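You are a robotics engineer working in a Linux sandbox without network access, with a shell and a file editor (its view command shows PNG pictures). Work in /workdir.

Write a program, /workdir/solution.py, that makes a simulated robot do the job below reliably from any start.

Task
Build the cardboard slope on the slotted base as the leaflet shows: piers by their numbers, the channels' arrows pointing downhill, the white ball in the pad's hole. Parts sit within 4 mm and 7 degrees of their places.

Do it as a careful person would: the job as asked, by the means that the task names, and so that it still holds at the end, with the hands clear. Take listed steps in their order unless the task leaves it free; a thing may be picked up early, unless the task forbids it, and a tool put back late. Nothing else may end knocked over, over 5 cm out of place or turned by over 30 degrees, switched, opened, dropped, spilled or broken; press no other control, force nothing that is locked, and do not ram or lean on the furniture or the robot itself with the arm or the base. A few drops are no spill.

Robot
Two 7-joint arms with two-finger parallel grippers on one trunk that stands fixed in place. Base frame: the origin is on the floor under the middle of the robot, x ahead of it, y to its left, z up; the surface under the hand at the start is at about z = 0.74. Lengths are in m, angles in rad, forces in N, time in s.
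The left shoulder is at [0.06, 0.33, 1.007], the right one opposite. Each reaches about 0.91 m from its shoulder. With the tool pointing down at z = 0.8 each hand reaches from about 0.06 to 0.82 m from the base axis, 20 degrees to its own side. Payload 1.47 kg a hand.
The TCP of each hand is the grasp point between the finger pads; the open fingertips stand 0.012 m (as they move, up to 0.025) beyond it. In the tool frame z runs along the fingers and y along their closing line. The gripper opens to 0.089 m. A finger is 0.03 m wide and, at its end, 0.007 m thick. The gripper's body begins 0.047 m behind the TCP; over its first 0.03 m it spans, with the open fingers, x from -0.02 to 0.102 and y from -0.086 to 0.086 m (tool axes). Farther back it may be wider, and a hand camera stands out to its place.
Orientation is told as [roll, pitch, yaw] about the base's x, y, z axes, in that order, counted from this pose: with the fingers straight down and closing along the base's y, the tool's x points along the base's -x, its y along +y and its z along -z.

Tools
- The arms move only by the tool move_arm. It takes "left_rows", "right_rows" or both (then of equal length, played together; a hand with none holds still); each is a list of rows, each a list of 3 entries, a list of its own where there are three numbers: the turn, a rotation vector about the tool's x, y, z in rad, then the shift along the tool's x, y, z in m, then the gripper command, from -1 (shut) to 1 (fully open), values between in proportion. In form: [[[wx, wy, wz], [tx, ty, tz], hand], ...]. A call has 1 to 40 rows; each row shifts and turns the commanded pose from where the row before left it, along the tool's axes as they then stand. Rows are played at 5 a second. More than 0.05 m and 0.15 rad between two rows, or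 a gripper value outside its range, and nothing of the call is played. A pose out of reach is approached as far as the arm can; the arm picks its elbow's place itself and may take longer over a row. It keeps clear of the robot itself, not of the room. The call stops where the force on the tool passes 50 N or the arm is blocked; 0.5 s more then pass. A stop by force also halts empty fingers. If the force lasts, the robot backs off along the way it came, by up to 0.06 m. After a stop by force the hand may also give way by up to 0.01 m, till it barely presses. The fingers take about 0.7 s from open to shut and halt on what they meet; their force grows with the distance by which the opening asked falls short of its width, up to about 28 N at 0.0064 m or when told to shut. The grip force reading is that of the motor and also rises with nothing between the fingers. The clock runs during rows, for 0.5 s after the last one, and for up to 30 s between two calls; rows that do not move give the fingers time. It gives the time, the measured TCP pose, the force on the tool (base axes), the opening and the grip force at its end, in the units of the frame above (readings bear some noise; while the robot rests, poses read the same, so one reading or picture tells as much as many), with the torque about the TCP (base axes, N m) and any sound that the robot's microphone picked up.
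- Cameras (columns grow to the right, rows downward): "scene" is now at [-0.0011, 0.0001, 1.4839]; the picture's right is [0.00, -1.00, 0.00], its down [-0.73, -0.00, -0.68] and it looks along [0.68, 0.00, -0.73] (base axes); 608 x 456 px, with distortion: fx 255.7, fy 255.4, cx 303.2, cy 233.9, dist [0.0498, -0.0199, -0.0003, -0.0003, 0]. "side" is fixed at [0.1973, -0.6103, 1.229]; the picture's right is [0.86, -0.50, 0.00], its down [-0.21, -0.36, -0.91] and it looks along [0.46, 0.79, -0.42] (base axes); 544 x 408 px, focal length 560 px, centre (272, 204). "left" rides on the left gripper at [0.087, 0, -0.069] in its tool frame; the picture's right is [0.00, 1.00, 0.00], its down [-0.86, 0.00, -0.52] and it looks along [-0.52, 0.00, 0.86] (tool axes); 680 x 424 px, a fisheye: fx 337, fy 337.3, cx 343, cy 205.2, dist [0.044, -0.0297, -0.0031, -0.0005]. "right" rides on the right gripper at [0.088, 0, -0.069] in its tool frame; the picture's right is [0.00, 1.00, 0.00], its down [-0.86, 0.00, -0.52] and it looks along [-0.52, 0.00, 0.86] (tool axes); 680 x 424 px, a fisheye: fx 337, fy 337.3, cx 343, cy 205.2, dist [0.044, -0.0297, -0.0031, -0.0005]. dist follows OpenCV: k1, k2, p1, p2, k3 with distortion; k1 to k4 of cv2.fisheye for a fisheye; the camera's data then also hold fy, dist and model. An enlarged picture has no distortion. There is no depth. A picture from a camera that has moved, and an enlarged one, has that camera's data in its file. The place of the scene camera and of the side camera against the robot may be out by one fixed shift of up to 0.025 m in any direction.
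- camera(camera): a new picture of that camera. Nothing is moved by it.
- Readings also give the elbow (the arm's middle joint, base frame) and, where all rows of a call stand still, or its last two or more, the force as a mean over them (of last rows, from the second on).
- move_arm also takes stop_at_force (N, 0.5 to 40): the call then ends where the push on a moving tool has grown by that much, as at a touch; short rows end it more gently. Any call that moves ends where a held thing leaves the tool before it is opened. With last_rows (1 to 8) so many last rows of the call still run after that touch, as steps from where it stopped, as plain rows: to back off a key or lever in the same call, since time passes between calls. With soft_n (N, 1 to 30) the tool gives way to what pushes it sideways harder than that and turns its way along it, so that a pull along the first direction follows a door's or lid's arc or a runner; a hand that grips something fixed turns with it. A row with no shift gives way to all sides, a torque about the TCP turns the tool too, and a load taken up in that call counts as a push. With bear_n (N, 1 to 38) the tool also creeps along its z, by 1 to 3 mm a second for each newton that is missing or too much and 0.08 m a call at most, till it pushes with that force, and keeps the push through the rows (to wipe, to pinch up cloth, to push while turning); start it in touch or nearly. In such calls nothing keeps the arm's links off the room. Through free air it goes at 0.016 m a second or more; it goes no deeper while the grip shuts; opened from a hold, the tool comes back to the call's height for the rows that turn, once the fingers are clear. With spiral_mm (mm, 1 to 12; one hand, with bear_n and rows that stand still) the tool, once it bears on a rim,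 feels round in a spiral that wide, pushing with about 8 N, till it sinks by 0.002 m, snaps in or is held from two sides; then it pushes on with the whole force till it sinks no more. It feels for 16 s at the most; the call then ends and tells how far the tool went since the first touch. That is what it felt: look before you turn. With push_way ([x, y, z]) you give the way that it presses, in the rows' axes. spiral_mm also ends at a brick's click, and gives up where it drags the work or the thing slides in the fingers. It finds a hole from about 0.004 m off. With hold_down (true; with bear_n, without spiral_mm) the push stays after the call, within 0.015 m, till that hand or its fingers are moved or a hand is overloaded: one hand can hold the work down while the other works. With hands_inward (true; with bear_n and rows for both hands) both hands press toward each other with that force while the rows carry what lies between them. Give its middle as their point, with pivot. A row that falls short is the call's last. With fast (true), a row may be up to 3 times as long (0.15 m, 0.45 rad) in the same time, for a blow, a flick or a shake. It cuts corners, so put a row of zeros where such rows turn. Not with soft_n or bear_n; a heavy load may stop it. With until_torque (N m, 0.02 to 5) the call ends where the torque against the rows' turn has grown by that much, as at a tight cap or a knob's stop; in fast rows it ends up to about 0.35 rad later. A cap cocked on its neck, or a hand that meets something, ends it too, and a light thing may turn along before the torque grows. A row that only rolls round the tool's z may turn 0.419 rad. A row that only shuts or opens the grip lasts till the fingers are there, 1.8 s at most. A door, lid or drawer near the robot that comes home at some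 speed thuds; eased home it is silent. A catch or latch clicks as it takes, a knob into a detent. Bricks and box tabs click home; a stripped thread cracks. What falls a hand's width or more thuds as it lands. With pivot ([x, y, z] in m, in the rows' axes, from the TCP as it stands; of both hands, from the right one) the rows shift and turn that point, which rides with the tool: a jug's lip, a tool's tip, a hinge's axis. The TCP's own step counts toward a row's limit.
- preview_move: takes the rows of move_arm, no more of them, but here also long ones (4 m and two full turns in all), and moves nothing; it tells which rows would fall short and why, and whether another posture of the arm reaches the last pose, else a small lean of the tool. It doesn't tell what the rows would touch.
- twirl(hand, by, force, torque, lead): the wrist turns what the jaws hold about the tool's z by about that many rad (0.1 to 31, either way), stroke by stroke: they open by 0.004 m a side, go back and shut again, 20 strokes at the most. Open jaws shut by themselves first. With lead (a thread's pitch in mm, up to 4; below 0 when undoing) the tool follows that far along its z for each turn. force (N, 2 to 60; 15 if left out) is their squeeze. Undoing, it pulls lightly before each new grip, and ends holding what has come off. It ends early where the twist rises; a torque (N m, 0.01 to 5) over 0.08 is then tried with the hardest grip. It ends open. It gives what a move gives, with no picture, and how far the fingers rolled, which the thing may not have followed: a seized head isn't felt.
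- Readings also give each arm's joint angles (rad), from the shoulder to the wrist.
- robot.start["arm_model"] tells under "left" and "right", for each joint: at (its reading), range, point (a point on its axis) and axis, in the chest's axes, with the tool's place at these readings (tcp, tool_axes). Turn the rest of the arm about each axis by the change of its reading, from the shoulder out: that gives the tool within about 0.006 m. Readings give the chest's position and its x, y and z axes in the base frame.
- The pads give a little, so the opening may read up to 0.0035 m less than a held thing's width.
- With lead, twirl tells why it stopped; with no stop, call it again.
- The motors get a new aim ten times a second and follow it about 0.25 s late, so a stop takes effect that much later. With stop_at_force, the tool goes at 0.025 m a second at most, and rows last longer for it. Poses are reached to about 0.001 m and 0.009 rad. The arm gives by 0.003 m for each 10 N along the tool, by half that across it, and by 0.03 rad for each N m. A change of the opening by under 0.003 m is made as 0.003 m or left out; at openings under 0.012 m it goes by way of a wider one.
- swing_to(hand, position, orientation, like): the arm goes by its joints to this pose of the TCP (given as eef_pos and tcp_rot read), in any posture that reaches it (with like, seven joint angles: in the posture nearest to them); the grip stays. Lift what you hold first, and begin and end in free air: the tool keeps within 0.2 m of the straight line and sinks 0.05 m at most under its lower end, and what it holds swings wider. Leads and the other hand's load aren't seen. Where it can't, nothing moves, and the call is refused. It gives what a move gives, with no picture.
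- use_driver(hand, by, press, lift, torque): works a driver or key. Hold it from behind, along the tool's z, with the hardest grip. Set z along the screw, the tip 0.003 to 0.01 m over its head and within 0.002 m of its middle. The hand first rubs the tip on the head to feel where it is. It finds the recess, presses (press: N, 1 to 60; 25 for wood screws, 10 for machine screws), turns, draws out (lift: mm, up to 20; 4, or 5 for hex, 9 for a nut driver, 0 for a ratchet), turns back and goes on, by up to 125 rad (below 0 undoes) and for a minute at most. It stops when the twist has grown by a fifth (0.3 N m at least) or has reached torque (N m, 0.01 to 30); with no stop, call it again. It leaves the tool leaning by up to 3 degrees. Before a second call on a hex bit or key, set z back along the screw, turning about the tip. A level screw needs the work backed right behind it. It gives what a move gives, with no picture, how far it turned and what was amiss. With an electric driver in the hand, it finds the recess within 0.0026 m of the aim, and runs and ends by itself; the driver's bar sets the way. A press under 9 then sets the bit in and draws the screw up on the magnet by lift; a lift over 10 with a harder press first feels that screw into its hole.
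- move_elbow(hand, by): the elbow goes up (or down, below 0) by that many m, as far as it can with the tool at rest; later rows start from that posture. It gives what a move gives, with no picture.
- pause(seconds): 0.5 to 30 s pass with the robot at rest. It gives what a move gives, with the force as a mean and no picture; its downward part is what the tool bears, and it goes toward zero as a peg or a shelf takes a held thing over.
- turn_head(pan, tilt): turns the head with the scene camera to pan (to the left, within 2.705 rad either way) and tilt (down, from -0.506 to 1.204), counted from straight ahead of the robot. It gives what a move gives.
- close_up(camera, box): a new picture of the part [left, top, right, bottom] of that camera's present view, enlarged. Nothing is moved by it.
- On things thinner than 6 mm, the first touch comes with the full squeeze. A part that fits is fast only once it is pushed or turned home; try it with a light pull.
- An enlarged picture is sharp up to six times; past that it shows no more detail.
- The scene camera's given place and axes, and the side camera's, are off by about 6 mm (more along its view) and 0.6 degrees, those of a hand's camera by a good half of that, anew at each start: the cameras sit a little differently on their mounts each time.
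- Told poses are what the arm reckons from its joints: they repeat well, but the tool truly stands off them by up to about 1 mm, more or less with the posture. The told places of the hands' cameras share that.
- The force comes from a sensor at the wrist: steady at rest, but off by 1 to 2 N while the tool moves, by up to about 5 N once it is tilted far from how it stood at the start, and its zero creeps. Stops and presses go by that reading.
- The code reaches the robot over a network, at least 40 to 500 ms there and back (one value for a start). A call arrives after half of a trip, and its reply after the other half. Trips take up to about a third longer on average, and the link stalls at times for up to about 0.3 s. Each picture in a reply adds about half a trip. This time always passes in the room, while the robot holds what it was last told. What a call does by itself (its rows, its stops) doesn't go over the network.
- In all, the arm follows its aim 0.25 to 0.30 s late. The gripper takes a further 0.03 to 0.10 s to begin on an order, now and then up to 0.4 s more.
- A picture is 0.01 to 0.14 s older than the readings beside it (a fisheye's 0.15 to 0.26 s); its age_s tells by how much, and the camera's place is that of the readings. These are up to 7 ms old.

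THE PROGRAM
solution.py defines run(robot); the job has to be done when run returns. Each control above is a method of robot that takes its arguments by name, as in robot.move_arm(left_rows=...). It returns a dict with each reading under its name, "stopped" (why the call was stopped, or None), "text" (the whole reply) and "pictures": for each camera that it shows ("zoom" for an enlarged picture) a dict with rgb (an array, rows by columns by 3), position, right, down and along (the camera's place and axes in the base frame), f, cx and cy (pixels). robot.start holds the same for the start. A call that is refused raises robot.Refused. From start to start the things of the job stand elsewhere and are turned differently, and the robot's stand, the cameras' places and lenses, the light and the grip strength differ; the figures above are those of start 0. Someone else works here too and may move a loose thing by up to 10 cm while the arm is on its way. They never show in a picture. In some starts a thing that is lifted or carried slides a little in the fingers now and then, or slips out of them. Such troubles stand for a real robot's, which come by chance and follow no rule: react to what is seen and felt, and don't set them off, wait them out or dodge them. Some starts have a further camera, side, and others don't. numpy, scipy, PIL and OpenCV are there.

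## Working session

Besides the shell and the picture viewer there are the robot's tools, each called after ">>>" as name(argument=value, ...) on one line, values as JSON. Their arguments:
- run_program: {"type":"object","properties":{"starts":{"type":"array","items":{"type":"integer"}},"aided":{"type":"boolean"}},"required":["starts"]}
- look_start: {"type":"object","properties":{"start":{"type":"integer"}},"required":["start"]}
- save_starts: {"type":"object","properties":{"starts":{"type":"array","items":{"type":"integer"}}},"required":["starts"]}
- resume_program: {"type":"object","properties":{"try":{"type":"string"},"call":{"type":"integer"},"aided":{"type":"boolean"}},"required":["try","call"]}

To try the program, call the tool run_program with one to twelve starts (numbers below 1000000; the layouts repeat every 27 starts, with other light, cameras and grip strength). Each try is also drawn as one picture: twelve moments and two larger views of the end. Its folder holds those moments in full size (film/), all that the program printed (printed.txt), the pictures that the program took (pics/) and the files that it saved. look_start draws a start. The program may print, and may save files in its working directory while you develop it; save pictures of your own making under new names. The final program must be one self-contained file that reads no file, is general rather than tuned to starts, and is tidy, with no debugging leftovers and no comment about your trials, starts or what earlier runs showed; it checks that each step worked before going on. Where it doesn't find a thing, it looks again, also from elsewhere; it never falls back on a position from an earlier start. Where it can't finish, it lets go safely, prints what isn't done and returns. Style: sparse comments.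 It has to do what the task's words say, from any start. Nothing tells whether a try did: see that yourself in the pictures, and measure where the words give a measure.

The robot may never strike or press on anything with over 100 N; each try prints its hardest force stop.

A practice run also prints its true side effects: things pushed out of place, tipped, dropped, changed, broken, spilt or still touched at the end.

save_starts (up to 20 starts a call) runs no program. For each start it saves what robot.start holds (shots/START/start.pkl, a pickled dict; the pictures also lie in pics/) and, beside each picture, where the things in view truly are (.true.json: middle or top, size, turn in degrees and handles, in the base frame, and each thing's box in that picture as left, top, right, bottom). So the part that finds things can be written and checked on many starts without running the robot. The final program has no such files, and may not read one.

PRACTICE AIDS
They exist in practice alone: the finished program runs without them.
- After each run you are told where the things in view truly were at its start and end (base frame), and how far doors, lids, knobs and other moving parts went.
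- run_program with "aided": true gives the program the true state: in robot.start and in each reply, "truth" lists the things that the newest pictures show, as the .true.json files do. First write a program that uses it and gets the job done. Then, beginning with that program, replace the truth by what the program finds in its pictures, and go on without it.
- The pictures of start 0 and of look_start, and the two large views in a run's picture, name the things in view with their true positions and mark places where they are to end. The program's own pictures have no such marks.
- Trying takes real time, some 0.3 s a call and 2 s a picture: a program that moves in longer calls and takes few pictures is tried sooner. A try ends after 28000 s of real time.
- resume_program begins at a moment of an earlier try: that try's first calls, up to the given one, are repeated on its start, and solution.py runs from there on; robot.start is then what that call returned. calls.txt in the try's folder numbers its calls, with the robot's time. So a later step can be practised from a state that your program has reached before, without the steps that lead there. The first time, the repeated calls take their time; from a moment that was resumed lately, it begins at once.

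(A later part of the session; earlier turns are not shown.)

```bash
cd /workdir && f(){ awk -v a="$2" -v b="$3" '{ if (match($0,/^    #[0-9]+/)) n=substr($1,2)+0; if (n>=a && n<=b) print }' runs/$1/log.txt | grep -v " view " | sed 's/  */ /g' | cut -c1-${4:-170}; }; declare -f f > tools/f.sh; f 018_start4 44 58; echo; f 018_start26 200 300
```

```text
 inspect pier 1 base 0.96 [ 1.3 -0.3 0.1] [0. 0. 0.1] part 0.90 [-0.2 -0.9 -0.1] [-0. 0.1 0.2] dev [ 0.1 -0.2 16. ] [ 0. -0.2 0.1] vs truth [-1.2 -2. 0. ]
 ready [ 0.1 -0.2 16. ] [ 0. -0.2 0.1]
 #46 92s l [556.9 149.1 835.8] y179.3 l[ 0.2 -10.2] w6.1/28 F[0.1 2.1 2.6] e0.28 J[ 0.4 0.3 -0.1 2.2 -0.1 0.6 0.4] {'stop_at_force': 4} 
 down [-0.8 -0.6 -0.2] [ 0. 0.2 -0.4]
 #47 93s l [556.6 149. 834.2] y179.4 l[ 0.2 -10.2] w11.9/0 F[-0.1 -0.1 0.1] e0.28 J[ 0.4 0.3 -0.1 2.2 -0.1 0.5 0.4] 
 #48 94s l [556.5 149.4 869. ] y179.4 l[ 0.2 -10.2] w11.9/0 F[-0.2 0.2 -0.4] e0.28 J[ 0.4 0.2 -0.1 2.1 -0.1 0.6 0.4] 
 inspect pier 1 base 0.89 [ 1.1 -0.6 -0.3] [0. 0. 0.1] part 0.87 [-0.9 -0.5 -0.2] [-0.1 -0.1 0.1] dev [-0.9 -0.4 -0.2] [-0.1 -0.1 0.1] vs truth [-0.8 -1.8 -0.6]
== pier 2 left cost 0.1 grip [ 0. 0. 72.8] [-180. 0. 90.] open 20 to base [557.8 37.3 745.7] [ 0. 0. -89.9]
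 #51 96s l [555.9 148.6 893.9] y179.3 l[ 0.2 -10.1] w11.9/0 F[-0.2 0. 0.1] e0.29 J[ 0.4 0.2 -0.1 2.1 -0.1 0.7 0.4] 
 #52 98s l [711.7 195.1 893.2] y-178.3 l[ 0. -0.] w20.1/0 F[0.1 0.1 0.1] e0.27 J[ 0.3 0.8 -0.1 1.1 0.1 1.2 0.2] 
 holder fit 0.44 vs truth [1.3 3.2 1.5]
 confirm pier 2 0.17 [-2.3 1.7 0.1] [0. 3.5 0. ] vs truth [0.8 0.1 1.5]
SETBACK pier 2 the pier 2 isn't where it was
FIND holder [716. 118. 751.]
 #54 99s l [711.4 195. 892.8] y-178.3 l[ 0.1 -0.1] w20.1/0 F[-0.3 0.4 -0.1] e0.27 J[ 0.3 0.8 -0.1 1.2 0.1 1.2 0.2] 
 #55 101s r [ 551.1 -179.8 1049.2] y90.3 l[14.6 -0. ] w88.7/0 F[ 0.1 -0.2 -0.3] e-0.32 J[0.2 0.1 0. 1.8 0.3 1.3 1.7] 
 #56 106s l [ 549. 200.9 1079.3] y4.5 l[-0. -5.1] w88.7/0 F[-0.5 -0.1 -0.4] e0.32 J[-0. 0. 0.3 1.7 -0. 1.3 -2.8] 
seek holder 0.93 [714.7 115. 739.5] [ -0.3 -0.1 -88.2]
== pier 2 left cost 0.2 grip [ 0. 0. 72.8] [-180. 0. 90.] open 20 to base [557.8 37.3 745.7] [ 0. 0. -89.9]
 #58 109s r [ 551.2 -342.2 1049.4] y90.3 l[14.8 -0. ] w88.7/0 F[0.1 0.6 0.1] e-0.34 J[-0. 0.1 -0.1 1.7 0.3 1.4 1.4] 

 #200 395s r [609.5 -69.5 847.1] y-89.5 l[8.3 0.3] w35.6/0 F[-0.3 -0.1 -0.4] e-0.28 J[ 0.2 0.6 0.2 1.7 0. 0.9 -1.2] 
 inspect lower channel base 0.50 [0.7 0.3 0.8] [ 0. 0. -0.2] part 0.97 [-0.1 0.6 -0.5] [ 0.9 -0.2 0.4] dev [-0.2 0.4 -0.5] [ 0.9 -0.2 0.4] vs truth [ 1.6 -0.4 0.1]
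== upper channel right cost 28.1 grip [ 15. -10.4 35.2] [-155. 0. -0.] open 40 to base [610.6 94.7 827.2] [ 0. 8.3 -90.1]
 #202 398s l [ 439.9 339.7 1050.3] y-89.9 l[-15.2 -0.3] w88.8/0 F[ 0.2 0.3 -0.2] e0.37 J[ 0.3 -0.4 -0.4 2.1 0.1 1.3 1.5] 
 #203 399s r [609.3 -69.4 893.9] y-89.5 l[8.3 0.3] w35.6/0 F[-0.3 -0.2 -0.4] e-0.28 J[ 0.2 0.5 0.2 1.6 0. 1. -1.2] 
 #204 406s r [ 804.5 -120. 901.2] y90.9 l[ 0.7 -25. ] w39.3/0 F[ 0. 0.1 -0.1] e-0.21 J[ 0.6 0.9 -0.4 1.1 0.3 0.8 1.7] 
 confirm upper channel 0.97 [ 0.6 -2.2 -0.1] [ 0. -0.1 -0.2] vs truth [0.2 0.1 0.9]
 #206 411s r [ 791.3 -120.2 799.9] y90.4 l[ 0.5 -25. ] w39.6/0 F[-0.1 0.1 0.4] e-0.20 J[ 0.6 1. -0.4 1.2 0.4 0.6 1.7] {'stop_at_force': 6} 
 confirm upper channel 0.98 [-0.3 -0.1 0.6] [ 0.1 -0.1 -0. ] vs truth [0.1 0.4 1.6]
 #208 413s r [ 792.7 -120.6 801.3] y90.4 l[ 0.5 -25. ] w39.3/0 F[-0.2 -0.1 0.3] e-0.20 J[ 0.6 1. -0.4 1.2 0.4 0.6 1.7] 
 #209 416s r [ 804. -121.1 775.4] y90.4 l[ 0.5 -25. ] w39.3/0 F[-0.1 0.1 0.3] e-0.20 J[ 0.6 1.1 -0.4 1.1 0.4 0.6 1.7] {'stop_at_force': 5} 
 at grip [0.3 0.1 0.8] [-0.1 -0.2 0.1] 
 #210 417s r [ 803.9 -121.1 775.3] y90.4 l[ 0.5 -25. ] w25.2/0 F[-0.2 -0.1 0.3] e-0.20 J[ 0.6 1.1 -0.4 1.1 0.4 0.6 1.7] 
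 #211 418s r [ 803.9 -121.1 775.4] y90.4 l[ 0.5 -25. ] w39.3/0 F[-0.3 0. 0.1] e-0.20 J[ 0.6 1.1 -0.4 1.1 0.4 0.6 1.7] 
SETBACK upper channel the fingers missed the upper channel
FIND upper channel [ 814. -106. 751.]
 #212 420s r [ 804.2 -120.5 899.2] y90.5 l[ 0.4 -24.9] w39.3/0 F[-0.2 -0.1 -0.4] e-0.21 J[ 0.6 0.9 -0.5 1.1 0.3 0.8 1.7] 
 #213 423s l [ 550.1 179.6 1050.7] y-89.9 l[-14.7 -0.1] w88.8/0 F[-0.1 0.4 -0.1] e0.31 J[ 0.4 0.1 -0.3 1.8 0.3 1.3 1.7] 
 #214 432s r [ 548.7 -198.9 1079.4] y-4.9 l[-0.2 -4.9] w88.8/0 F[-0.3 0. -0.5] e-0.32 J[ 0.2 0. 0.1 1.7 -0. 1.3 -2.8] 
seek upper channel 0.79 [ 818.5 -106.1 739.6] [ -0.2 -0.1 -88.2]
 confirm upper channel 0.74 [-0.5 0.8 0.9] [ 0.2 0.3 -1.3] vs truth [2.3 0.5 1. ]
== upper channel right cost 28.5 grip [ 15. -10.4 35.2] [ 155. 0. -180.] open 40 to base [610.6 94.7 827.2] [ 0. 8.3 -90.1]
 #217 436s l [ 439.2 339.8 1050.5] y-89.9 l[-14.9 -0.3] w88.8/0 F[-0.1 0.4 0.1] e0.37 J[ 0.3 -0.4 -0.4 2.1 0.1 1.3 1.5] 
 #218 437s r [ 549. -198.9 1079.4] y-5.0 l[-0.2 -4.9] w88.8/0 F[-0.3 0. -0.2] e-0.32 J[ 0.2 0. 0.1 1.7 -0. 1.3 -2.8] 
 #219 441s r [ 808.4 -118.5 899.7] y-89.2 l[ 0.3 -25.1] w40.4/0 F[-0.1 0.1 0.1] e-0.24 J[ 0.4 0.9 -0.1 1.1 -0. 0.8 -1.2] 
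 confirm upper channel 0.98 [ 0.7 -1.1 0.6] [ 0.1 -0.1 -0. ] vs truth [ 1.2 -0.2 1.5]
 #221 447s r [ 795.1 -118.9 801.1] y-89.2 l[ 0.3 -25.1] w40.4/0 F[ 0.1 -0.1 0.1] e-0.24 J[ 0.4 1. -0.1 1.2 -0.1 0.5 -1.2] {'stop_at_force': 6} 
 confirm upper channel 0.99 [ 0. -0.3 0. ] [0.1 0.2 0.2] vs truth [ 0.8 -0.3 1.6]
 #223 448s r [ 795.5 -122.5 801. ] y-89.2 l[ 0.3 -25.1] w40.4/0 F[-0.2 0.1 0.1] e-0.24 J[ 0.4 1. -0.1 1.2 -0.1 0.5 -1.2] 
 #224 450s r [ 795.5 -121.2 801.1] y-89.2 l[ 0.3 -25.1] w40.4/0 F[ 0. -0.1 0.2] e-0.24 J[ 0.4 1. -0.1 1.2 -0.1 0.5 -1.2] 
 #225 452s r [ 807.6 -120.9 776.1] y-89.2 l[ 0.3 -25.2] w40.4/0 F[-0.1 -0.1 0.4] e-0.24 J[ 0.4 1.1 -0.1 1.1 -0.1 0.5 -1.2] {'stop_at_force': 5} 
 at grip [0.7 0.2 0.1] [ 0.1 -0.2 -0.3] 
 #226 454s r [ 807.4 -121.1 775.9] y-89.2 l[ 0.3 -25.1] w25.2/0 F[ 0. -0.2 0.2] e-0.24 J[ 0.4 1.1 -0.1 1.1 -0.1 0.5 -1.2] 
 #227 456s r [ 807.4 -121.1 775.9] y-89.2 l[ 0.3 -25.1] w40.4/0 F[-0.1 0. 0.1] e-0.24 J[ 0.4 1.1 -0.1 1.1 -0.1 0.5 -1.2] 
SETBACK upper channel the fingers missed the upper channel
FIND upper channel [ 818. -106. 751.]
 #228 458s r [ 807. -120.8 900.3] y-89.2 l[ 0.3 -25.1] w40.4/0 F[ 0. -0.1 0.2] e-0.24 J[ 0.4 0.9 -0.1 1.1 -0. 0.8 -1.2] 
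 #229 460s l [ 549.7 179.5 1050.7] y-89.9 l[-14.7 -0.1] w88.8/0 F[0.1 0.6 0.3] e0.31 J[ 0.4 0.1 -0.3 1.8 0.3 1.3 1.7] 
 #230 464s r [ 548. -197.9 1078.5] y-5.0 l[ 0.1 -5. ] w88.8/0 F[-0.5 -0.2 -0.6] e-0.31 J[ 0.2 0. 0.1 1.7 -0. 1.3 -2.8] 
seek upper channel 0.85 [ 821.9 -106. 739.7] [ -0.1 -0. -88.8]
 confirm upper channel 0.73 [-0.8 0.4 1.2] [0.3 0.1 0.5] vs truth [2.2 0.8 1.4]
== upper channel right cost 29.5 grip [ 18.1 -10.4 36.8] [-155. 8. -0.] open 40 to base [610.6 94.7 827.2] [ 0. 8.3 -90.1]
 #233 468s l [ 439.9 339.5 1050.4] y-90.0 l[-14.9 -0.3] w88.8/0 F[0.1 0.5 0.2] e0.37 J[ 0.3 -0.4 -0.4 2.1 0.1 1.3 1.5] 
 #234 469s r [ 548.4 -197.8 1078.9] y-5.1 l[ 0.1 -5. ] w88.8/0 F[-0.5 0.1 -0.5] e-0.32 J[ 0.2 0. 0.1 1.7 -0. 1.3 -2.8] 
 #235 478s r [ 810.4 -120.2 902.9] y90.0 l[ 8.3 -25. ] w40.0/0 F[-0.5 0.1 0.5] e-0.22 J[ 0.5 0.9 -0.4 1.1 0.5 0.7 1.6] 
 confirm upper channel 0.97 [ 1.1 -1.5 0.4] [-0. -0. -0.1] vs truth [ 0.8 -0.4 1.8]
 #237 484s r [ 797.4 -122.3 802.1] y90.1 l[ 8.4 -25. ] w40.0/0 F[-0.2 -0.3 0.3] e-0.22 J[ 0.5 1. -0.3 1.2 0.5 0.5 1.6] {'stop_at_force': 6} 
 confirm upper channel 0.99 [-0.5 -0.7 -0. ] [ 0.1 -0.3 -0.2] vs truth [0. 0.1 1.8]
 #239 486s r [ 797.8 -124.3 803.2] y90.1 l[ 8.4 -25. ] w40.0/0 F[ 0. -0.3 0.4] e-0.22 J[ 0.5 1. -0.3 1.2 0.5 0.5 1.5] 
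 #240 488s r [ 810. -123.8 779.2] y90.1 l[ 8.4 -25. ] w40.0/0 F[ 0.1 -0.3 0.4] e-0.22 J[ 0.5 1.1 -0.3 1.1 0.5 0.5 1.6] {'stop_at_force': 5} 
 at grip [-0.5 -0.5 -0.9] [-0.1 -0.4 -0.2] 
 #241 490s r [ 809.9 -124.1 778.8] y90.1 l[ 8.3 -25. ] w25.2/0 F[-0.2 -0.2 0.3] e-0.22 J[ 0.5 1.1 -0.3 1.1 0.5 0.5 1.6] 
 #242 491s r [ 809.9 -124.1 778.7] y90.1 l[ 8.3 -25. ] w40.0/0 F[-0.1 -0.2 0.3] e-0.22 J[ 0.5 1.1 -0.3 1.1 0.5 0.5 1.6] 
SETBACK upper channel the fingers missed the upper channel
FIND upper channel [ 820. -106. 751.]
 #243 493s r [ 809.3 -124.3 902.4] y90.1 l[ 8.3 -25. ] w40.0/0 F[ 0. -0.1 0.4] e-0.23 J[ 0.5 0.9 -0.4 1.1 0.4 0.7 1.6] 
 #244 496s l [ 549.7 179.6 1050.5] y-89.9 l[-14.8 -0.2] w88.8/0 F[ 0.1 0.6 -0.2] e0.31 J[ 0.4 0.1 -0.3 1.8 0.3 1.3 1.7] 
 #245 506s r [ 547.5 -198.2 1078.8] y-4.8 l[ 0.1 -5.4] w88.8/0 F[-0.4 -0.3 -0.3] e-0.32 J[ 0.2 0. 0.1 1.7 -0. 1.3 -2.8] 
seek upper channel 0.85 [ 825.3 -105.1 739.7] [ -0.2 0. -87.6]
 confirm upper channel 0.69 [-0.3 -0.3 1.1] [0.2 0.3 0.4] vs truth [2. 0.1 1.2]
 #248 509s l [ 549.1 273.5 1050.4] y-90.0 l[-14.9 -0.1] w88.8/0 F[-0.1 0.3 -0.2] e0.33 J[ 0.3 0. -0.3 1.8 0.3 1.3 1.5] 
 #249 512s r [657.5 -85. 968.5] y-18.6 l[ 0. -0.] w88.8/0 F[-0.6 -0.2 -0.5] e-0.26 J[ 0.3 0.7 0.1 1.1 -0.1 1.4 -2.4] 
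 #251 515s r [656.9 -43.4 969.5] y-90.0 l[-0. -0.2] w88.8/0 F[-0.4 -0.5 -0.2] e-0.22 J[ 0.5 0.7 -0.1 1. 0.1 1.4 -1.1] 
 #253 522s r [ 657.5 -163.7 968.8] y90.0 l[-0.2 -0.1] w88.8/0 F[-0.6 -0.1 -0.4] e-0.22 J[ 0.7 0.6 -0.6 1.3 0.4 1.3 1.6] 
 fallen upper channel 0.88 [ 824.8 -104.9 742.3] [ 9.2 1.3 -86.4] vs truth [ 0.3 -0.2 2.7] {'centre': [0.823, -0.105, 0.749], 'yaw': -87.0, 'tilt': 0, 'foot_top_z': [0.74
== upper channel right cost 27.9 grip [-11.7 -7.6 35. ] [162. -8. 180.] open 40 to base [609.9 95.5 826.4] [ -0. 8.3 -90. ]
 #255 527s l [ 439.7 340.1 1050.6] y-89.9 l[-14.8 -0.2] w88.8/0 F[0.3 0.4 0.1] e0.37 J[ 0.3 -0.3 -0.4 2.1 0.1 1.3 1.5] 
 #256 528s r [ 657.6 -164. 968.9] y90.1 l[-0.2 -0.1] w88.8/0 F[-0.3 -0.1 0.1] e-0.22 J[ 0.7 0.6 -0.6 1.3 0.4 1.3 1.6] 
 #257 535s r [808.9 -92.6 903.1] y-86.9 l[ 10.8 -26.8] w40.0/0 F[ 0.1 -0.2 0.4] e-0.26 J[ 0.3 0.9 0. 1.1 0. 0.6 -1.4] 
 confirm upper channel 0.94 [ 0.3 -0.6 3.7] [-3. -0.6 -0.6] vs truth [-0.4 -0.5 6.3]
 #259 540s r [796.4 -92.7 808.7] y-87.8 l[ 10.1 -23.8] w40.0/0 F[0.1 0.1 0.5] e-0.25 J[ 0.3 1. 0. 1.2 0.1 0.5 -1.4] {'stop_at_force': 6} 
 confirm upper channel 0.97 [ 0.6 0.4 -4.4] [-1.3 -0.4 0.1] vs truth [ 0.7 -1. 2. ]
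 #261 542s r [799.3 -93.7 805.6] y-87.7 l[ 9.2 -22.7] w40.0/0 F[ 0.4 -0.1 0.2] e-0.25 J[ 0.3 1. -0. 1.1 0.1 0.6 -1.4] 
 #262 544s r [801.4 -95.5 805.4] y-87.7 l[ 9.3 -22.3] w40.0/0 F[-0.3 -0.1 0. ] e-0.25 J[ 0.3 1. -0. 1.1 0.1 0.6 -1.4] 
 #263 545s r [800.2 -94.8 805.5] y-87.7 l[ 9.3 -22.3] w40.0/0 F[ 0.1 -0.2 0.3] e-0.25 J[ 0.3 1. -0. 1.1 0.1 0.6 -1.4] 
 #264 548s r [813.3 -95. 776.4] y-87.7 l[ 9.3 -22.3] w40.0/0 F[0. 0.1 0.5] e-0.25 J[ 0.3 1.1 0. 1. 0.1 0.6 -1.4] {'stop_at_force': 5} 
 at grip [ 0. 0.2 -0.5] [ 0.2 -0.1 -0.3] 
 #265 550s r [813.2 -95. 776.5] y-87.7 l[ 9.3 -22.3] w32.0/27 F[-0.1 -0.1 0.5] e-0.25 J[ 0.3 1.1 0. 1. 0.1 0.6 -1.4] 
 #266 552s r [813.6 -94.9 794.3] y-87.7 l[ 9.3 -22.3] w32.0/28 F[-0.2 -0.3 0. ] e-0.25 J[ 0.3 1.1 0. 1. 0.1 0.6 -1.4] 
 #267 556s r [607.2 102.3 889.7] y-89.6 l[16.1 0.1] w32.0/27 F[ 0. -0.3 -0.5] e-0.20 J[ 0.5 0.8 0.1 1.2 0.2 1. -1.1] 
 inspect upper channel base 0.14 [ 0.4 0.7 -0.3] [0. 0. 0.] part 0.88 [ 0.2 -1.9 0.3] [-10.7 0.8 2. ] dev [-4.4 -3.5 25.3] [-10.8 0.6 2.4] vs truth [ 1.1 -0.5 1.2]
 #269 558s r [604. 102.3 877.3] y-91.6 l[ 15.1 -11.1] w32.0/27 F[ 0. -0.1 0. ] e-0.20 J[ 0.6 0.6 0. 1.5 0.1 0.7 -1. ] {'stop_at_force': 5} 
 inspect upper channel base 0.18 [0.3 0.3 0.5] [ 0. 0. -0.1] part 0.83 [-0. -1.3 -0.8] [-4.3 -0.3 0. ] dev [-2.1 -2.3 12. ] [-4.2 -0.5 0.4] vs truth [ 1.1 -0.8 0.5]
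 #271 560s r [603.8 101.4 877.7] y-92.5 l[ 15.5 -15.1] w32.0/27 F[ 0.1 -0.5 0. ] e-0.20 J[ 0.6 0.6 0. 1.6 0.1 0.6 -0.9] 
 #272 562s r [604.8 101.8 877.9] y-92.4 l[ 15.5 -15.1] w32.0/27 F[ 0.1 -0.2 0.1] e-0.20 J[ 0.6 0.6 0. 1.6 0.1 0.6 -0.9] 
 ready [-1.9 0.2 12.9] [-0.3 0.2 -0.2]
 #273 566s r [605.5 102. 866.7] y-92.4 l[ 15.7 -15.2] w32.0/27 F[ 0. -0.1 1.1] e-0.20 J[ 0.6 0.6 0. 1.6 0.1 0.5 -0.9] {'stop_at_force': 4} stopped in row 16 (right hand):
 down [-0.6 1. 1.8] [-0.2 0.3 -0.2]
 #274 567s r [605.5 101.7 868.1] y-92.4 l[ 15.6 -15.3] w32.0/27 F[ 0.3 -0.2 0.3] e-0.20 J[ 0.6 0.6 0. 1.6 0.1 0.5 -0.9] 
 #275 584s r [607.3 100.3 866.1] y-92.9 l[ 15.5 -16.4] w32.0/27 F[-0.3 -0.6 6.8] e-0.20 J[ 0.6 0.6 0. 1.6 0. 0.5 -0.9] {'bear_n': 7, 'spiral_mm': 3, 'push_way': [-0.27566
 TEXT the right tool went since the first touch: [0.0005, -0.0025, -0.0005]
 SPIRAL [1.2 3.2 1.6] [ 0.9 0.3 -0.6]
 inspect upper channel base 0.16 [0.2 0.2 0. ] [ 0. 0. -0.1] part 0.80 [ 0.1 -0.6 0.8] [-3.7 0.2 -0.7] dev [1.3 3.3 2.7] [-2.7 0.5 -1.2] vs truth [ 1.5 -0.8 1.4]
 #277 587s r [605. 99. 878.7] y-92.5 l[ 15.7 -15.3] w32.0/27 F[ 0.3 -0.2 0. ] e-0.21 J[ 0.6 0.6 0.1 1.6 0.1 0.6 -0.9] 
 inspect upper channel base 0.17 [ 0.2 0.3 -0.4] [ 0. 0. -0.] part 0.78 [0.1 0.1 0.1] [-0.9 0.1 0. ] dev [ 0.7 0.8 15.8] [-4.7 0.7 -0.9] vs truth [ 1.1 -1.1 2. ]
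 #279 590s r [599.9 100.4 870.2] y-91.2 l[ 15.4 -19. ] w32.0/27 F[ 0.2 -0.3 0.3] e-0.20 J[ 0.7 0.6 0. 1.7 -0. 0.5 -0.9] {'stop_at_force': 5} 
 inspect upper channel base 0.22 [0.4 0.3 0.6] [ 0. 0. -0.1] part 0.83 [-1. -0.2 -0.6] [-0.3 -0.1 0. ] dev [-0.3 -2.6 6.2] [-1.1 -0.1 0.5] vs truth [0.8 0.1 1.6]
 #281 592s r [602.3 101.7 876.1] y-91.4 l[ 15.2 -19.9] w32.0/27 F[ 0.2 -0.7 0. ] e-0.20 J[ 0.7 0.6 -0. 1.7 -0. 0.5 -0.9] 
 ready [-2.4 0.1 11.9] [-0.3 -0.1 0.2]
 #282 596s r [602. 101.1 864.5] y-91.4 l[ 15.3 -20.1] w32.0/27 F[ 0.2 -0.2 1.2] e-0.20 J[ 0.7 0.6 -0. 1.7 -0. 0.4 -0.9] {'stop_at_force': 4} stopped in row 17 (right hand
 down [-0.2 -0. 0.6] [-0. -0.1 0.3]
 #283 598s r [602. 101.2 864.3] y-91.4 l[ 15.3 -20.1] w37.6/0 F[ 0. -0.4 0.2] e-0.20 J[ 0.7 0.6 -0. 1.7 -0. 0.4 -0.9] 
 #284 600s r [602.2 101.1 899. ] y-91.4 l[ 15.3 -20.1] w37.6/0 F[ 0.3 -0.4 0.4] e-0.21 J[ 0.7 0.5 0. 1.7 -0. 0.5 -0.9] 
 inspect upper channel base 0.29 [ 0.5 -0.1 0.6] [ 0. 0. -0.1] part 0.86 [0.4 0.8 0.5] [2.9 0.5 0.2] dev [0.5 0.3 0.5] [2.9 0.5 0.2] vs truth [ 1.4 -1. 0.9]
== ball right cost 4.5 grip [-4.3 -2.5 20. ] [180. 0. 30.] open 33 to base [ 609.7 -168.4 781.5] [ 0. 0. 59.9]
 #286 604s l [ 549.6 211.9 1050.6] y-89.9 l[-14.8 -0.1] w88.8/0 F[0. 0.5 0. ] e0.32 J[ 0.4 0. -0.3 1.8 0.3 1.3 1.6] 
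 #287 605s r [602.3 101.2 898.8] y-91.4 l[ 15.3 -20.1] w37.6/0 F[ 0.2 -0.1 0.2] e-0.21 J[ 0.7 0.5 0. 1.7 -0. 0.5 -0.9] 
 #288 608s r [ 728.4 -179.7 886.8] y-149.3 l[-0.1 0.8] w32.8/0 F[-0.3 0.1 -0.3] e-0.26 J[ 0.3 0.9 -0.2 0.9 0.2 1.3 -0.4] 
 confirm ball 0.96 [-1.6 -0.8 0. ] [0. 0. 0.] vs truth [ 0.5 -0.6 0.5]
 #290 614s r [ 725.4 -181. 783.5] y-149.4 l[-0.1 0.9] w32.8/0 F[-0.3 -0.2 -0.2] e-0.25 J[ 0.3 1. -0.2 1.1 0.2 1.1 -0.4] {'stop_at_force': 6} 
 confirm ball 1.0 [-0.3 -0.5 0. ] [0. 0. 0.] vs truth [ 0.2 -1.1 0.5]
 #292 616s r [ 725.2 -180. 789.5] y-150.1 l[-0.2 0.2] w32.8/0 F[-0.3 0.2 -0.7] e-0.25 J[ 0.3 1. -0.2 1.1 0.2 1.1 -0.4] 
 #293 617s r [ 726.6 -180.1 790. ] y-150.1 l[-0.2 0.1] w32.8/0 F[-0.5 -0.2 -0.4] e-0.25 J[ 0.3 1. -0.2 1.1 0.2 1.1 -0.4] 
 #294 619s r [ 726.8 -179.8 770. ] y-150.1 l[-0.2 0.2] w32.8/0 F[-0.3 -0.1 -0.4] e-0.25 J[ 0.3 1. -0.2 1.1 0.2 1.1 -0.4] {'stop_at_force': 5} 
 at grip [ 1.2 -0.2 -0.5] [-0.1 -0.3 0.1] 
 #295 620s r [ 726.8 -179.9 770.2] y-150.1 l[-0.2 0.2] w18.9/18 F[-0.3 -0.1 -0.3] e-0.25 J[ 0.3 1. -0.2 1.1 0.2 1.1 -0.4] 
 #296 622s r [ 727.2 -180. 788.5] y-150.1 l[-0.2 0.1] w18.9/19 F[-0.4 -0.3 -0.4] e-0.25 J[ 0.3 1. -0.2 1.1 0.2 1.1 -0.4] 
 #297 626s r [ 610.6 -173.6 818.5] y-89.5 l[-0.4 0.9] w18.9/19 F[-0.4 0.1 -0.2] e-0.27 J[ 0.3 0.5 -0. 1.8 0. 0.9 -1.3] 
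 inspect ball base 0.23 [0.9 0.9 0.6] [ 0. 0. -0.4] part 0.75 [-0.1 -0.5 0.2] [-0. -0. 0.] dev [-0.9 -1.2 16.7] [0. 0. 0.] vs truth [ 1.6 -1.1 0.1]
 #299 629s r [ 610.1 -173.6 806.1] y-89.6 l[-0.4 0.9] w18.9/19 F[-0.3 -0.3 -0.3] e-0.27 J[ 0.3 0.5 -0. 1.8 0. 0.8 -1.3] {'stop_at_force': 5} 
 inspect ball base 0.26 [0.4 0.7 0.3] [ 0. 0. -0.1] part 0.80 [ 0.1 -0.2 -0.2] [0. 0. 0.] dev [-1.7 -0.8 4.4] [0. 0. 0.] vs truth [ 1.3 -1.2 -0.5]
```

```bash
cd /workdir && grep -E "#(53|140|141) view" runs/018_start[04]/log.txt; source tools/f.sh; f 018_start0 58 142 200 | grep -vE "^ #[0-9]+ [0-9]+s r" | cut -c1-200 | head -90
```

```text
runs/018_start0/log.txt:    #140 view 54 left
runs/018_start4/log.txt:    #53 view 24 left
 #58 131s l [645.7 338.1 892.9] y177.4 l[0.2 0.2] w19.9/0 F[ 0.2 -0.4 -0.1] e0.31 J[ 0.2 0.5 -0.2 1.6 0.1 1. -0.1] 
 holder fit 0.99 vs truth [0.4 1.7 2.2]
 confirm pier 2 0.42 [0.1 0.8 0.9] [ 0. -0.2 0.1] vs truth [1.1 1.6 2.2]
 #60 134s l [644.4 338.1 868.7] y177.4 l[0.2 0.1] w19.9/0 F[ 0.5 0. -0.2] e0.31 J[ 0.2 0.5 -0.2 1.7 0.1 1. -0.1] {'stop_at_force': 6} 
 holder fit 0.96 vs truth [0.3 1.9 2.1]
 confirm pier 2 0.51 [ 0.3 0.1 -0.1] [ 0. -0.1 0.2] vs truth [1.1 1.8 2.1]
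 #62 139s l [644.4 338.5 820.1] y177.4 l[0.2 0.1] w19.9/0 F[0.3 0.3 0.4] e0.31 J[ 0.1 0.6 -0.2 1.7 0.1 0.9 -0.1] {'stop_at_force': 5} 
 at grip [0.3 0.2 0.8] [-0.1 -0.1 0.4] 
 #63 141s l [644.4 338.5 820.3] y177.4 l[0.2 0.1] w6.1/27 F[0.3 0.1 0.4] e0.31 J[ 0.1 0.6 -0.2 1.7 0.1 0.9 -0.1] 
 #64 143s l [644.3 338.3 839.3] y177.4 l[ 0.2 -0. ] w6.1/28 F[ 0.2 0. -0.3] e0.31 J[ 0.1 0.5 -0.2 1.7 0.1 0.9 -0.1] 
 #65 147s l [559.7 190.6 871.4] y179.6 l[0.1 0.4] w0.0/23 F[0.4 0.4 2.2] e0.29 J[ 0.4 0.3 -0.1 2. 0. 0.9 0.2] stopped in row 14 (left hand): the held thing left the tool;
 TEXT stopped in row 14 (left hand): the held thing left the tool; the commanded pose is now the measured one
SETBACK pier 2 the pier 2 slipped from the fingers
FIND pier 2 [587. 240. 912.]
 #66 149s l [559.3 190.2 891.5] y179.6 l[0.2 0.3] w0.0/23 F[-0.1 0.9 0.2] e0.29 J[ 0.4 0.2 -0.1 2. 0. 0.9 0.2] 
 #67 155s l [ 549.6 199.1 1079.7] y5.0 l[ 0. -5.1] w88.8/0 F[ 0.2 0.8 -0.2] e0.31 J[ 0.2 0. 0.1 1.7 -0. 1.3 -2.8] 
 #69 157s l [532.9 214.4 969.4] y25.3 l[ 0.2 -0.2] w88.8/0 F[ 0.3 0.3 -0.6] e0.31 J[ 0.2 0.1 0.1 2. -0. 1.1 -2.5] 
 #71 161s l [586.9 179.1 969.7] y90.0 l[0.2 0. ] w88.8/0 F[ 0.5 0.2 -0.5] e0.30 J[ 0.3 0.3 0. 1.7 -0. 1.2 -1.3] 
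 #73 168s l [587.3 299.6 969.6] y-89.9 l[-0. 0.1] w88.8/0 F[0. 0.2 0.1] e0.31 J[ 0.3 0.2 -0.3 1.8 0.1 1.2 1.6] 
 fallen pier 2 0.98 [548.3 190.8 795.3] [110.2 0.4 -91.6] vs truth [1. 2. 0.1] {'centre': [0.506, 0.19, 0.78], 'yaw': -91.0, 'tilt': 110, 'foot_top_z': [0.74, 0.819]}
== pier 2 right cost 15.8 grip [ 0. 28.8 77.6] [-180. -55. -90.] open 18 to base [559.9 191. 746. ] [ 0. 0. 89.6]
 #75 173s l [ 440.1 339.5 1050.1] y-89.9 l[-14.9 0.1] w88.8/0 F[0.8 0.2 0. ] e0.37 J[ 0.3 -0.4 -0.4 2.1 0.1 1.3 1.5] 
 confirm pier 2 0.73 [ 2.3 -2.7 2.8] [0.1 0.2 1. ] vs truth [-0.8 -0.4 -3.5]
 confirm pier 2 0.87 [-0.1 1.7 0.6] [ 0. -0.3 -0.6] vs truth [-1.9 0. -2. ]
 at grip [ 0. 0.7 -1.5] [ 0.1 -0.1 0.1] 
 inspect pier 2 base 0.99 [ 1.8 -1.1 -0.6] [ 0. 0. -0.1] part 0.84 [-1.5 3.3 -0.7] [-0.5 0.3 -0.7] dev [ 1.5 2.2 27.1] [-0.1 0.3 -0.5] vs truth [-3.8 -0.9 1.5]
 inspect pier 2 base 0.84 [ 1.9 -1. -0.5] [ 0. 0. -0.] part 0.79 [-0.4 -3.4 -2.2] [ 0.2 -0.7 -0.5] dev [-0.4 -2.2 12.5] [ 0.5 -0.4 -0.2] vs truth [ 0.5 -1.8 -1. ]
 ready [-0.9 0.1 14.9] [ 0.5 -0.4 -0.1]
 down [-0.7 -0.2 11.6] [ 0.5 -0.4 -0.2]
 TEXT the right tool went since the first touch: [-0.0015, 0.0012, -0.01]
 SPIRAL [ 0. -1.4 0.3] [-1.5 -0.1 -0.9]
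 inspect pier 2 base 0.97 [ 1.7 -0.8 -0.6] [ 0. 0. -0.1] part 0.78 [-0.4 2.4 1.9] [-0.5 1.4 0.3] dev [0.5 1.7 2.3] [-2.1 1.3 -0.6] vs truth [-3.1 -0.7 0.7]
 inspect pier 2 base 0.99 [ 1.6 -0.7 -0.9] [ 0. 0. -0.1] part 0.83 [ 1.6 0.3 -0.1] [ 0.2 -0.8 0.3] dev [ 1.3 2.1 23.4] [-1.7 0.5 -0.3] vs truth [-3.4 -0.7 0.5]
 inspect pier 2 base 0.83 [ 1.5 -1. -0.6] [ 0. 0. -0.] part 0.81 [ 0.1 -2.5 -0.6] [ 0.1 -0.3 -0.9] dev [-0.1 -3.4 14.9] [ 0.2 -0.5 -0.8] vs truth [-0.3 -0.1 0.4]
 ready [ 0.3 0.1 14.8] [ 0.2 0.1 -0.4]
 down [ 0.2 -1.4 11.3] [-0.5 -0.2 -0.4]
 TEXT the right tool went since the first touch: [0.0002, 0.0002, -0.0099]
 SPIRAL [ 0.5 -1.7 1.5] [-0.9 -0.2 -1.2]
 inspect pier 2 base 0.98 [ 1.5 -0.8 -0.5] [ 0. 0. -0.1] part 0.78 [-1. 2.4 0.6] [-0.2 0.7 0.6] dev [0.2 1.2 2. ] [-1.1 0.5 -0.5] vs truth [-2.6 -0.9 1.5]
 inspect pier 2 base 0.77 [ 1.4 -1.1 -0.8] [ 0. 0. -0.] part 0.74 [-0.5 -3. 1.3] [-0.6 0.9 -1. ] dev [ 0.2 -2.6 1.3] [-0.6 0.9 -1. ] vs truth [-0.2 -0.8 0.5]
== pier 3 left cost 1.0 grip [ 0. 0. 51.8] [180. 0. -90.] open 20 to base [556.3 139.1 745.2] [ 0. 0. 90.]
 #118 261s l [ 440.2 339.5 1050.1] y-90.0 l[-14.9 0. ] w88.8/0 F[ 0.4 0.4 -0.2] e0.37 J[ 0.3 -0.4 -0.4 2.1 0.1 1.3 1.5] 
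 #119 265s l [638.1 177.7 879.9] y177.4 l[0.3 0.1] w19.5/0 F[0.1 0. 0.3] e0.26 J[ 0.5 0.5 -0.2 1.6 0.1 1. 0.1] 
 holder fit 0.9 vs truth [2.3 1.4 2.5]
 confirm pier 3 0.41 [ 0.6 -1.3 2. ] [ 0. -0.2 -0.4] vs truth [1.9 1.3 3. ]
 #121 269s l [639.6 177.6 842.2] y177.0 l[0.2 0.2] w19.5/0 F[ 0.4 0.4 -0.1] e0.25 J[ 0.4 0.6 -0.2 1.6 0.2 1. 0.1] {'stop_at_force': 6} 
 holder fit 0.89 vs truth [2.1 1.5 2.2]
 confirm pier 3 0.44 [-0. 0.2 -0.3] [ 0. 0.2 -0.4] vs truth [1.7 1.4 2.7]
 #123 271s l [638.9 177.4 842.4] y177.0 l[0.2 0.1] w19.5/0 F[0.3 0.4 0.1] e0.25 J[ 0.4 0.6 -0.2 1.6 0.2 1. 0.1] 
 #124 272s l [638.9 178.7 842.6] y177.0 l[0.2 0.1] w19.5/0 F[0.5 0.6 0. ] e0.25 J[ 0.4 0.6 -0.2 1.6 0.2 1. 0.1] 
 #125 276s l [638.5 179.2 800.5] y177.0 l[0.3 0.2] w19.5/0 F[ 0.1 0.4 -0.2] e0.24 J[ 0.5 0.6 -0.2 1.7 0.2 0.9 0.1] {'stop_at_force': 5} 
 at grip [-0.3 -0.8 -0.5] [ 0.3 -0.1 -0.4] 
 #126 278s l [638.6 179.1 800.7] y177.0 l[0.3 0.1] w6.1/27 F[ 0.1 0.4 -0.3] e0.24 J[ 0.5 0.6 -0.2 1.7 0.2 0.9 0.1] 
 #127 280s l [638.6 178.6 819.2] y177.0 l[0.2 0.1] w6.1/28 F[ 0.3 0.1 -0.1] e0.25 J[ 0.5 0.6 -0.3 1.7 0.2 0.9 0.1] 
 #128 283s l [557.1 138.7 826.4] y179.9 l[0.1 0.1] w0.0/22 F[0. 0.1 0.5] e0.25 J[ 0.6 0.4 -0.2 2. 0.1 0.8 0.3] stopped in row 12 (left hand): the held thing left the tool;
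 TEXT stopped in row 12 (left hand): the held thing left the tool; the commanded pose is now the measured one
SETBACK pier 3 the pier 3 slipped from the fingers
FIND pier 3 [577. 149. 899.]
 #129 285s l [557.5 138.6 893.2] y179.9 l[ 0. -0.] w0.0/23 F[0.3 0.6 0.2] e0.27 J[ 0.6 0.3 -0.2 1.9 0.1 1. 0.3] 
 #130 291s l [ 439.8 149.6 1079.8] y-5.2 l[-0. -4.9] w88.8/0 F[0.2 0.3 0. ] e0.35 J[ 0.6 -0.3 -0.1 2. -0.1 1.3 -2.7] 
 #132 294s l [519.3 132.9 969.4] y15.9 l[-0.2 0.2] w88.8/0 F[ 0.4 0.4 -0.1] e0.29 J[ 0.6 0.1 -0.2 1.9 0. 1.1 -2.5] 
 #134 298s l [577.3 89. 970. ] y90.1 l[-0. 0.3] w88.8/0 F[0.2 0.4 0.5] e0.25 J[ 0.7 0.4 -0.3 1.6 0.1 1.2 -1.2] 
 #136 305s l [576.6 209.6 969.8] y-89.8 l[-0.3 -0.2] w88.8/0 F[ 0.6 0.6 -0.3] e0.26 J[ 0.9 0.3 -0.8 1.8 0.2 1.2 1.7] 
 fallen pier 3 0.93 [556.3 138. 757.8] [ -6.4 -56.5 -85.3] vs truth [0.6 1.5 0.6] {'centre': [0.557, 0.162, 0.774], 'yaw': -84.0, 'tilt': 58, 'foot_top_z': [0.754, 0.795]}
== pier 3 left cost 19.3 grip [12.3 0. 48.1] [180. -60. 180.] open 62 to base [559.5 141. 746. ] [ 0. 0. -90.4]
 #138 309s l [576.7 209.4 969.9] y-90.0 l[-0.2 -0.2] w88.8/0 F[ 0.5 0.5 -0.1] e0.26 J[ 0.9 0.3 -0.8 1.8 0.2 1.2 1.7] 
 #139 311s l [559.3 171.9 883.8] y-90.9 l[3.4 3.4] w61.9/0 F[0.4 0.6 0.3] e0.22 J[ 1. 0.4 -0.7 1.9 0.3 1.1 1.7] 
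 confirm pier 3 0.98 [1.6 1.1 1.9] [ 0.2 -0. 0.1] vs truth [1.7 2.2 2.9]
 #141 316s l [561. 172.8 828. ] y-90.4 l[3.2 3.5] w61.9/0 F[0.1 0.2 0.2] e0.21 J[ 0.9 0.5 -0.7 1.9 0.3 0.9 1.6] {'stop_at_force': 6} 
 confirm pier 3 0.0 [0. 0. 0.] [0. 0. 0.] vs truth [1.7 2.2 2.9]
SETBACK pier 3 the pier 3 isn't where it was
FIND pier 3 [559. 164. 777.]
```

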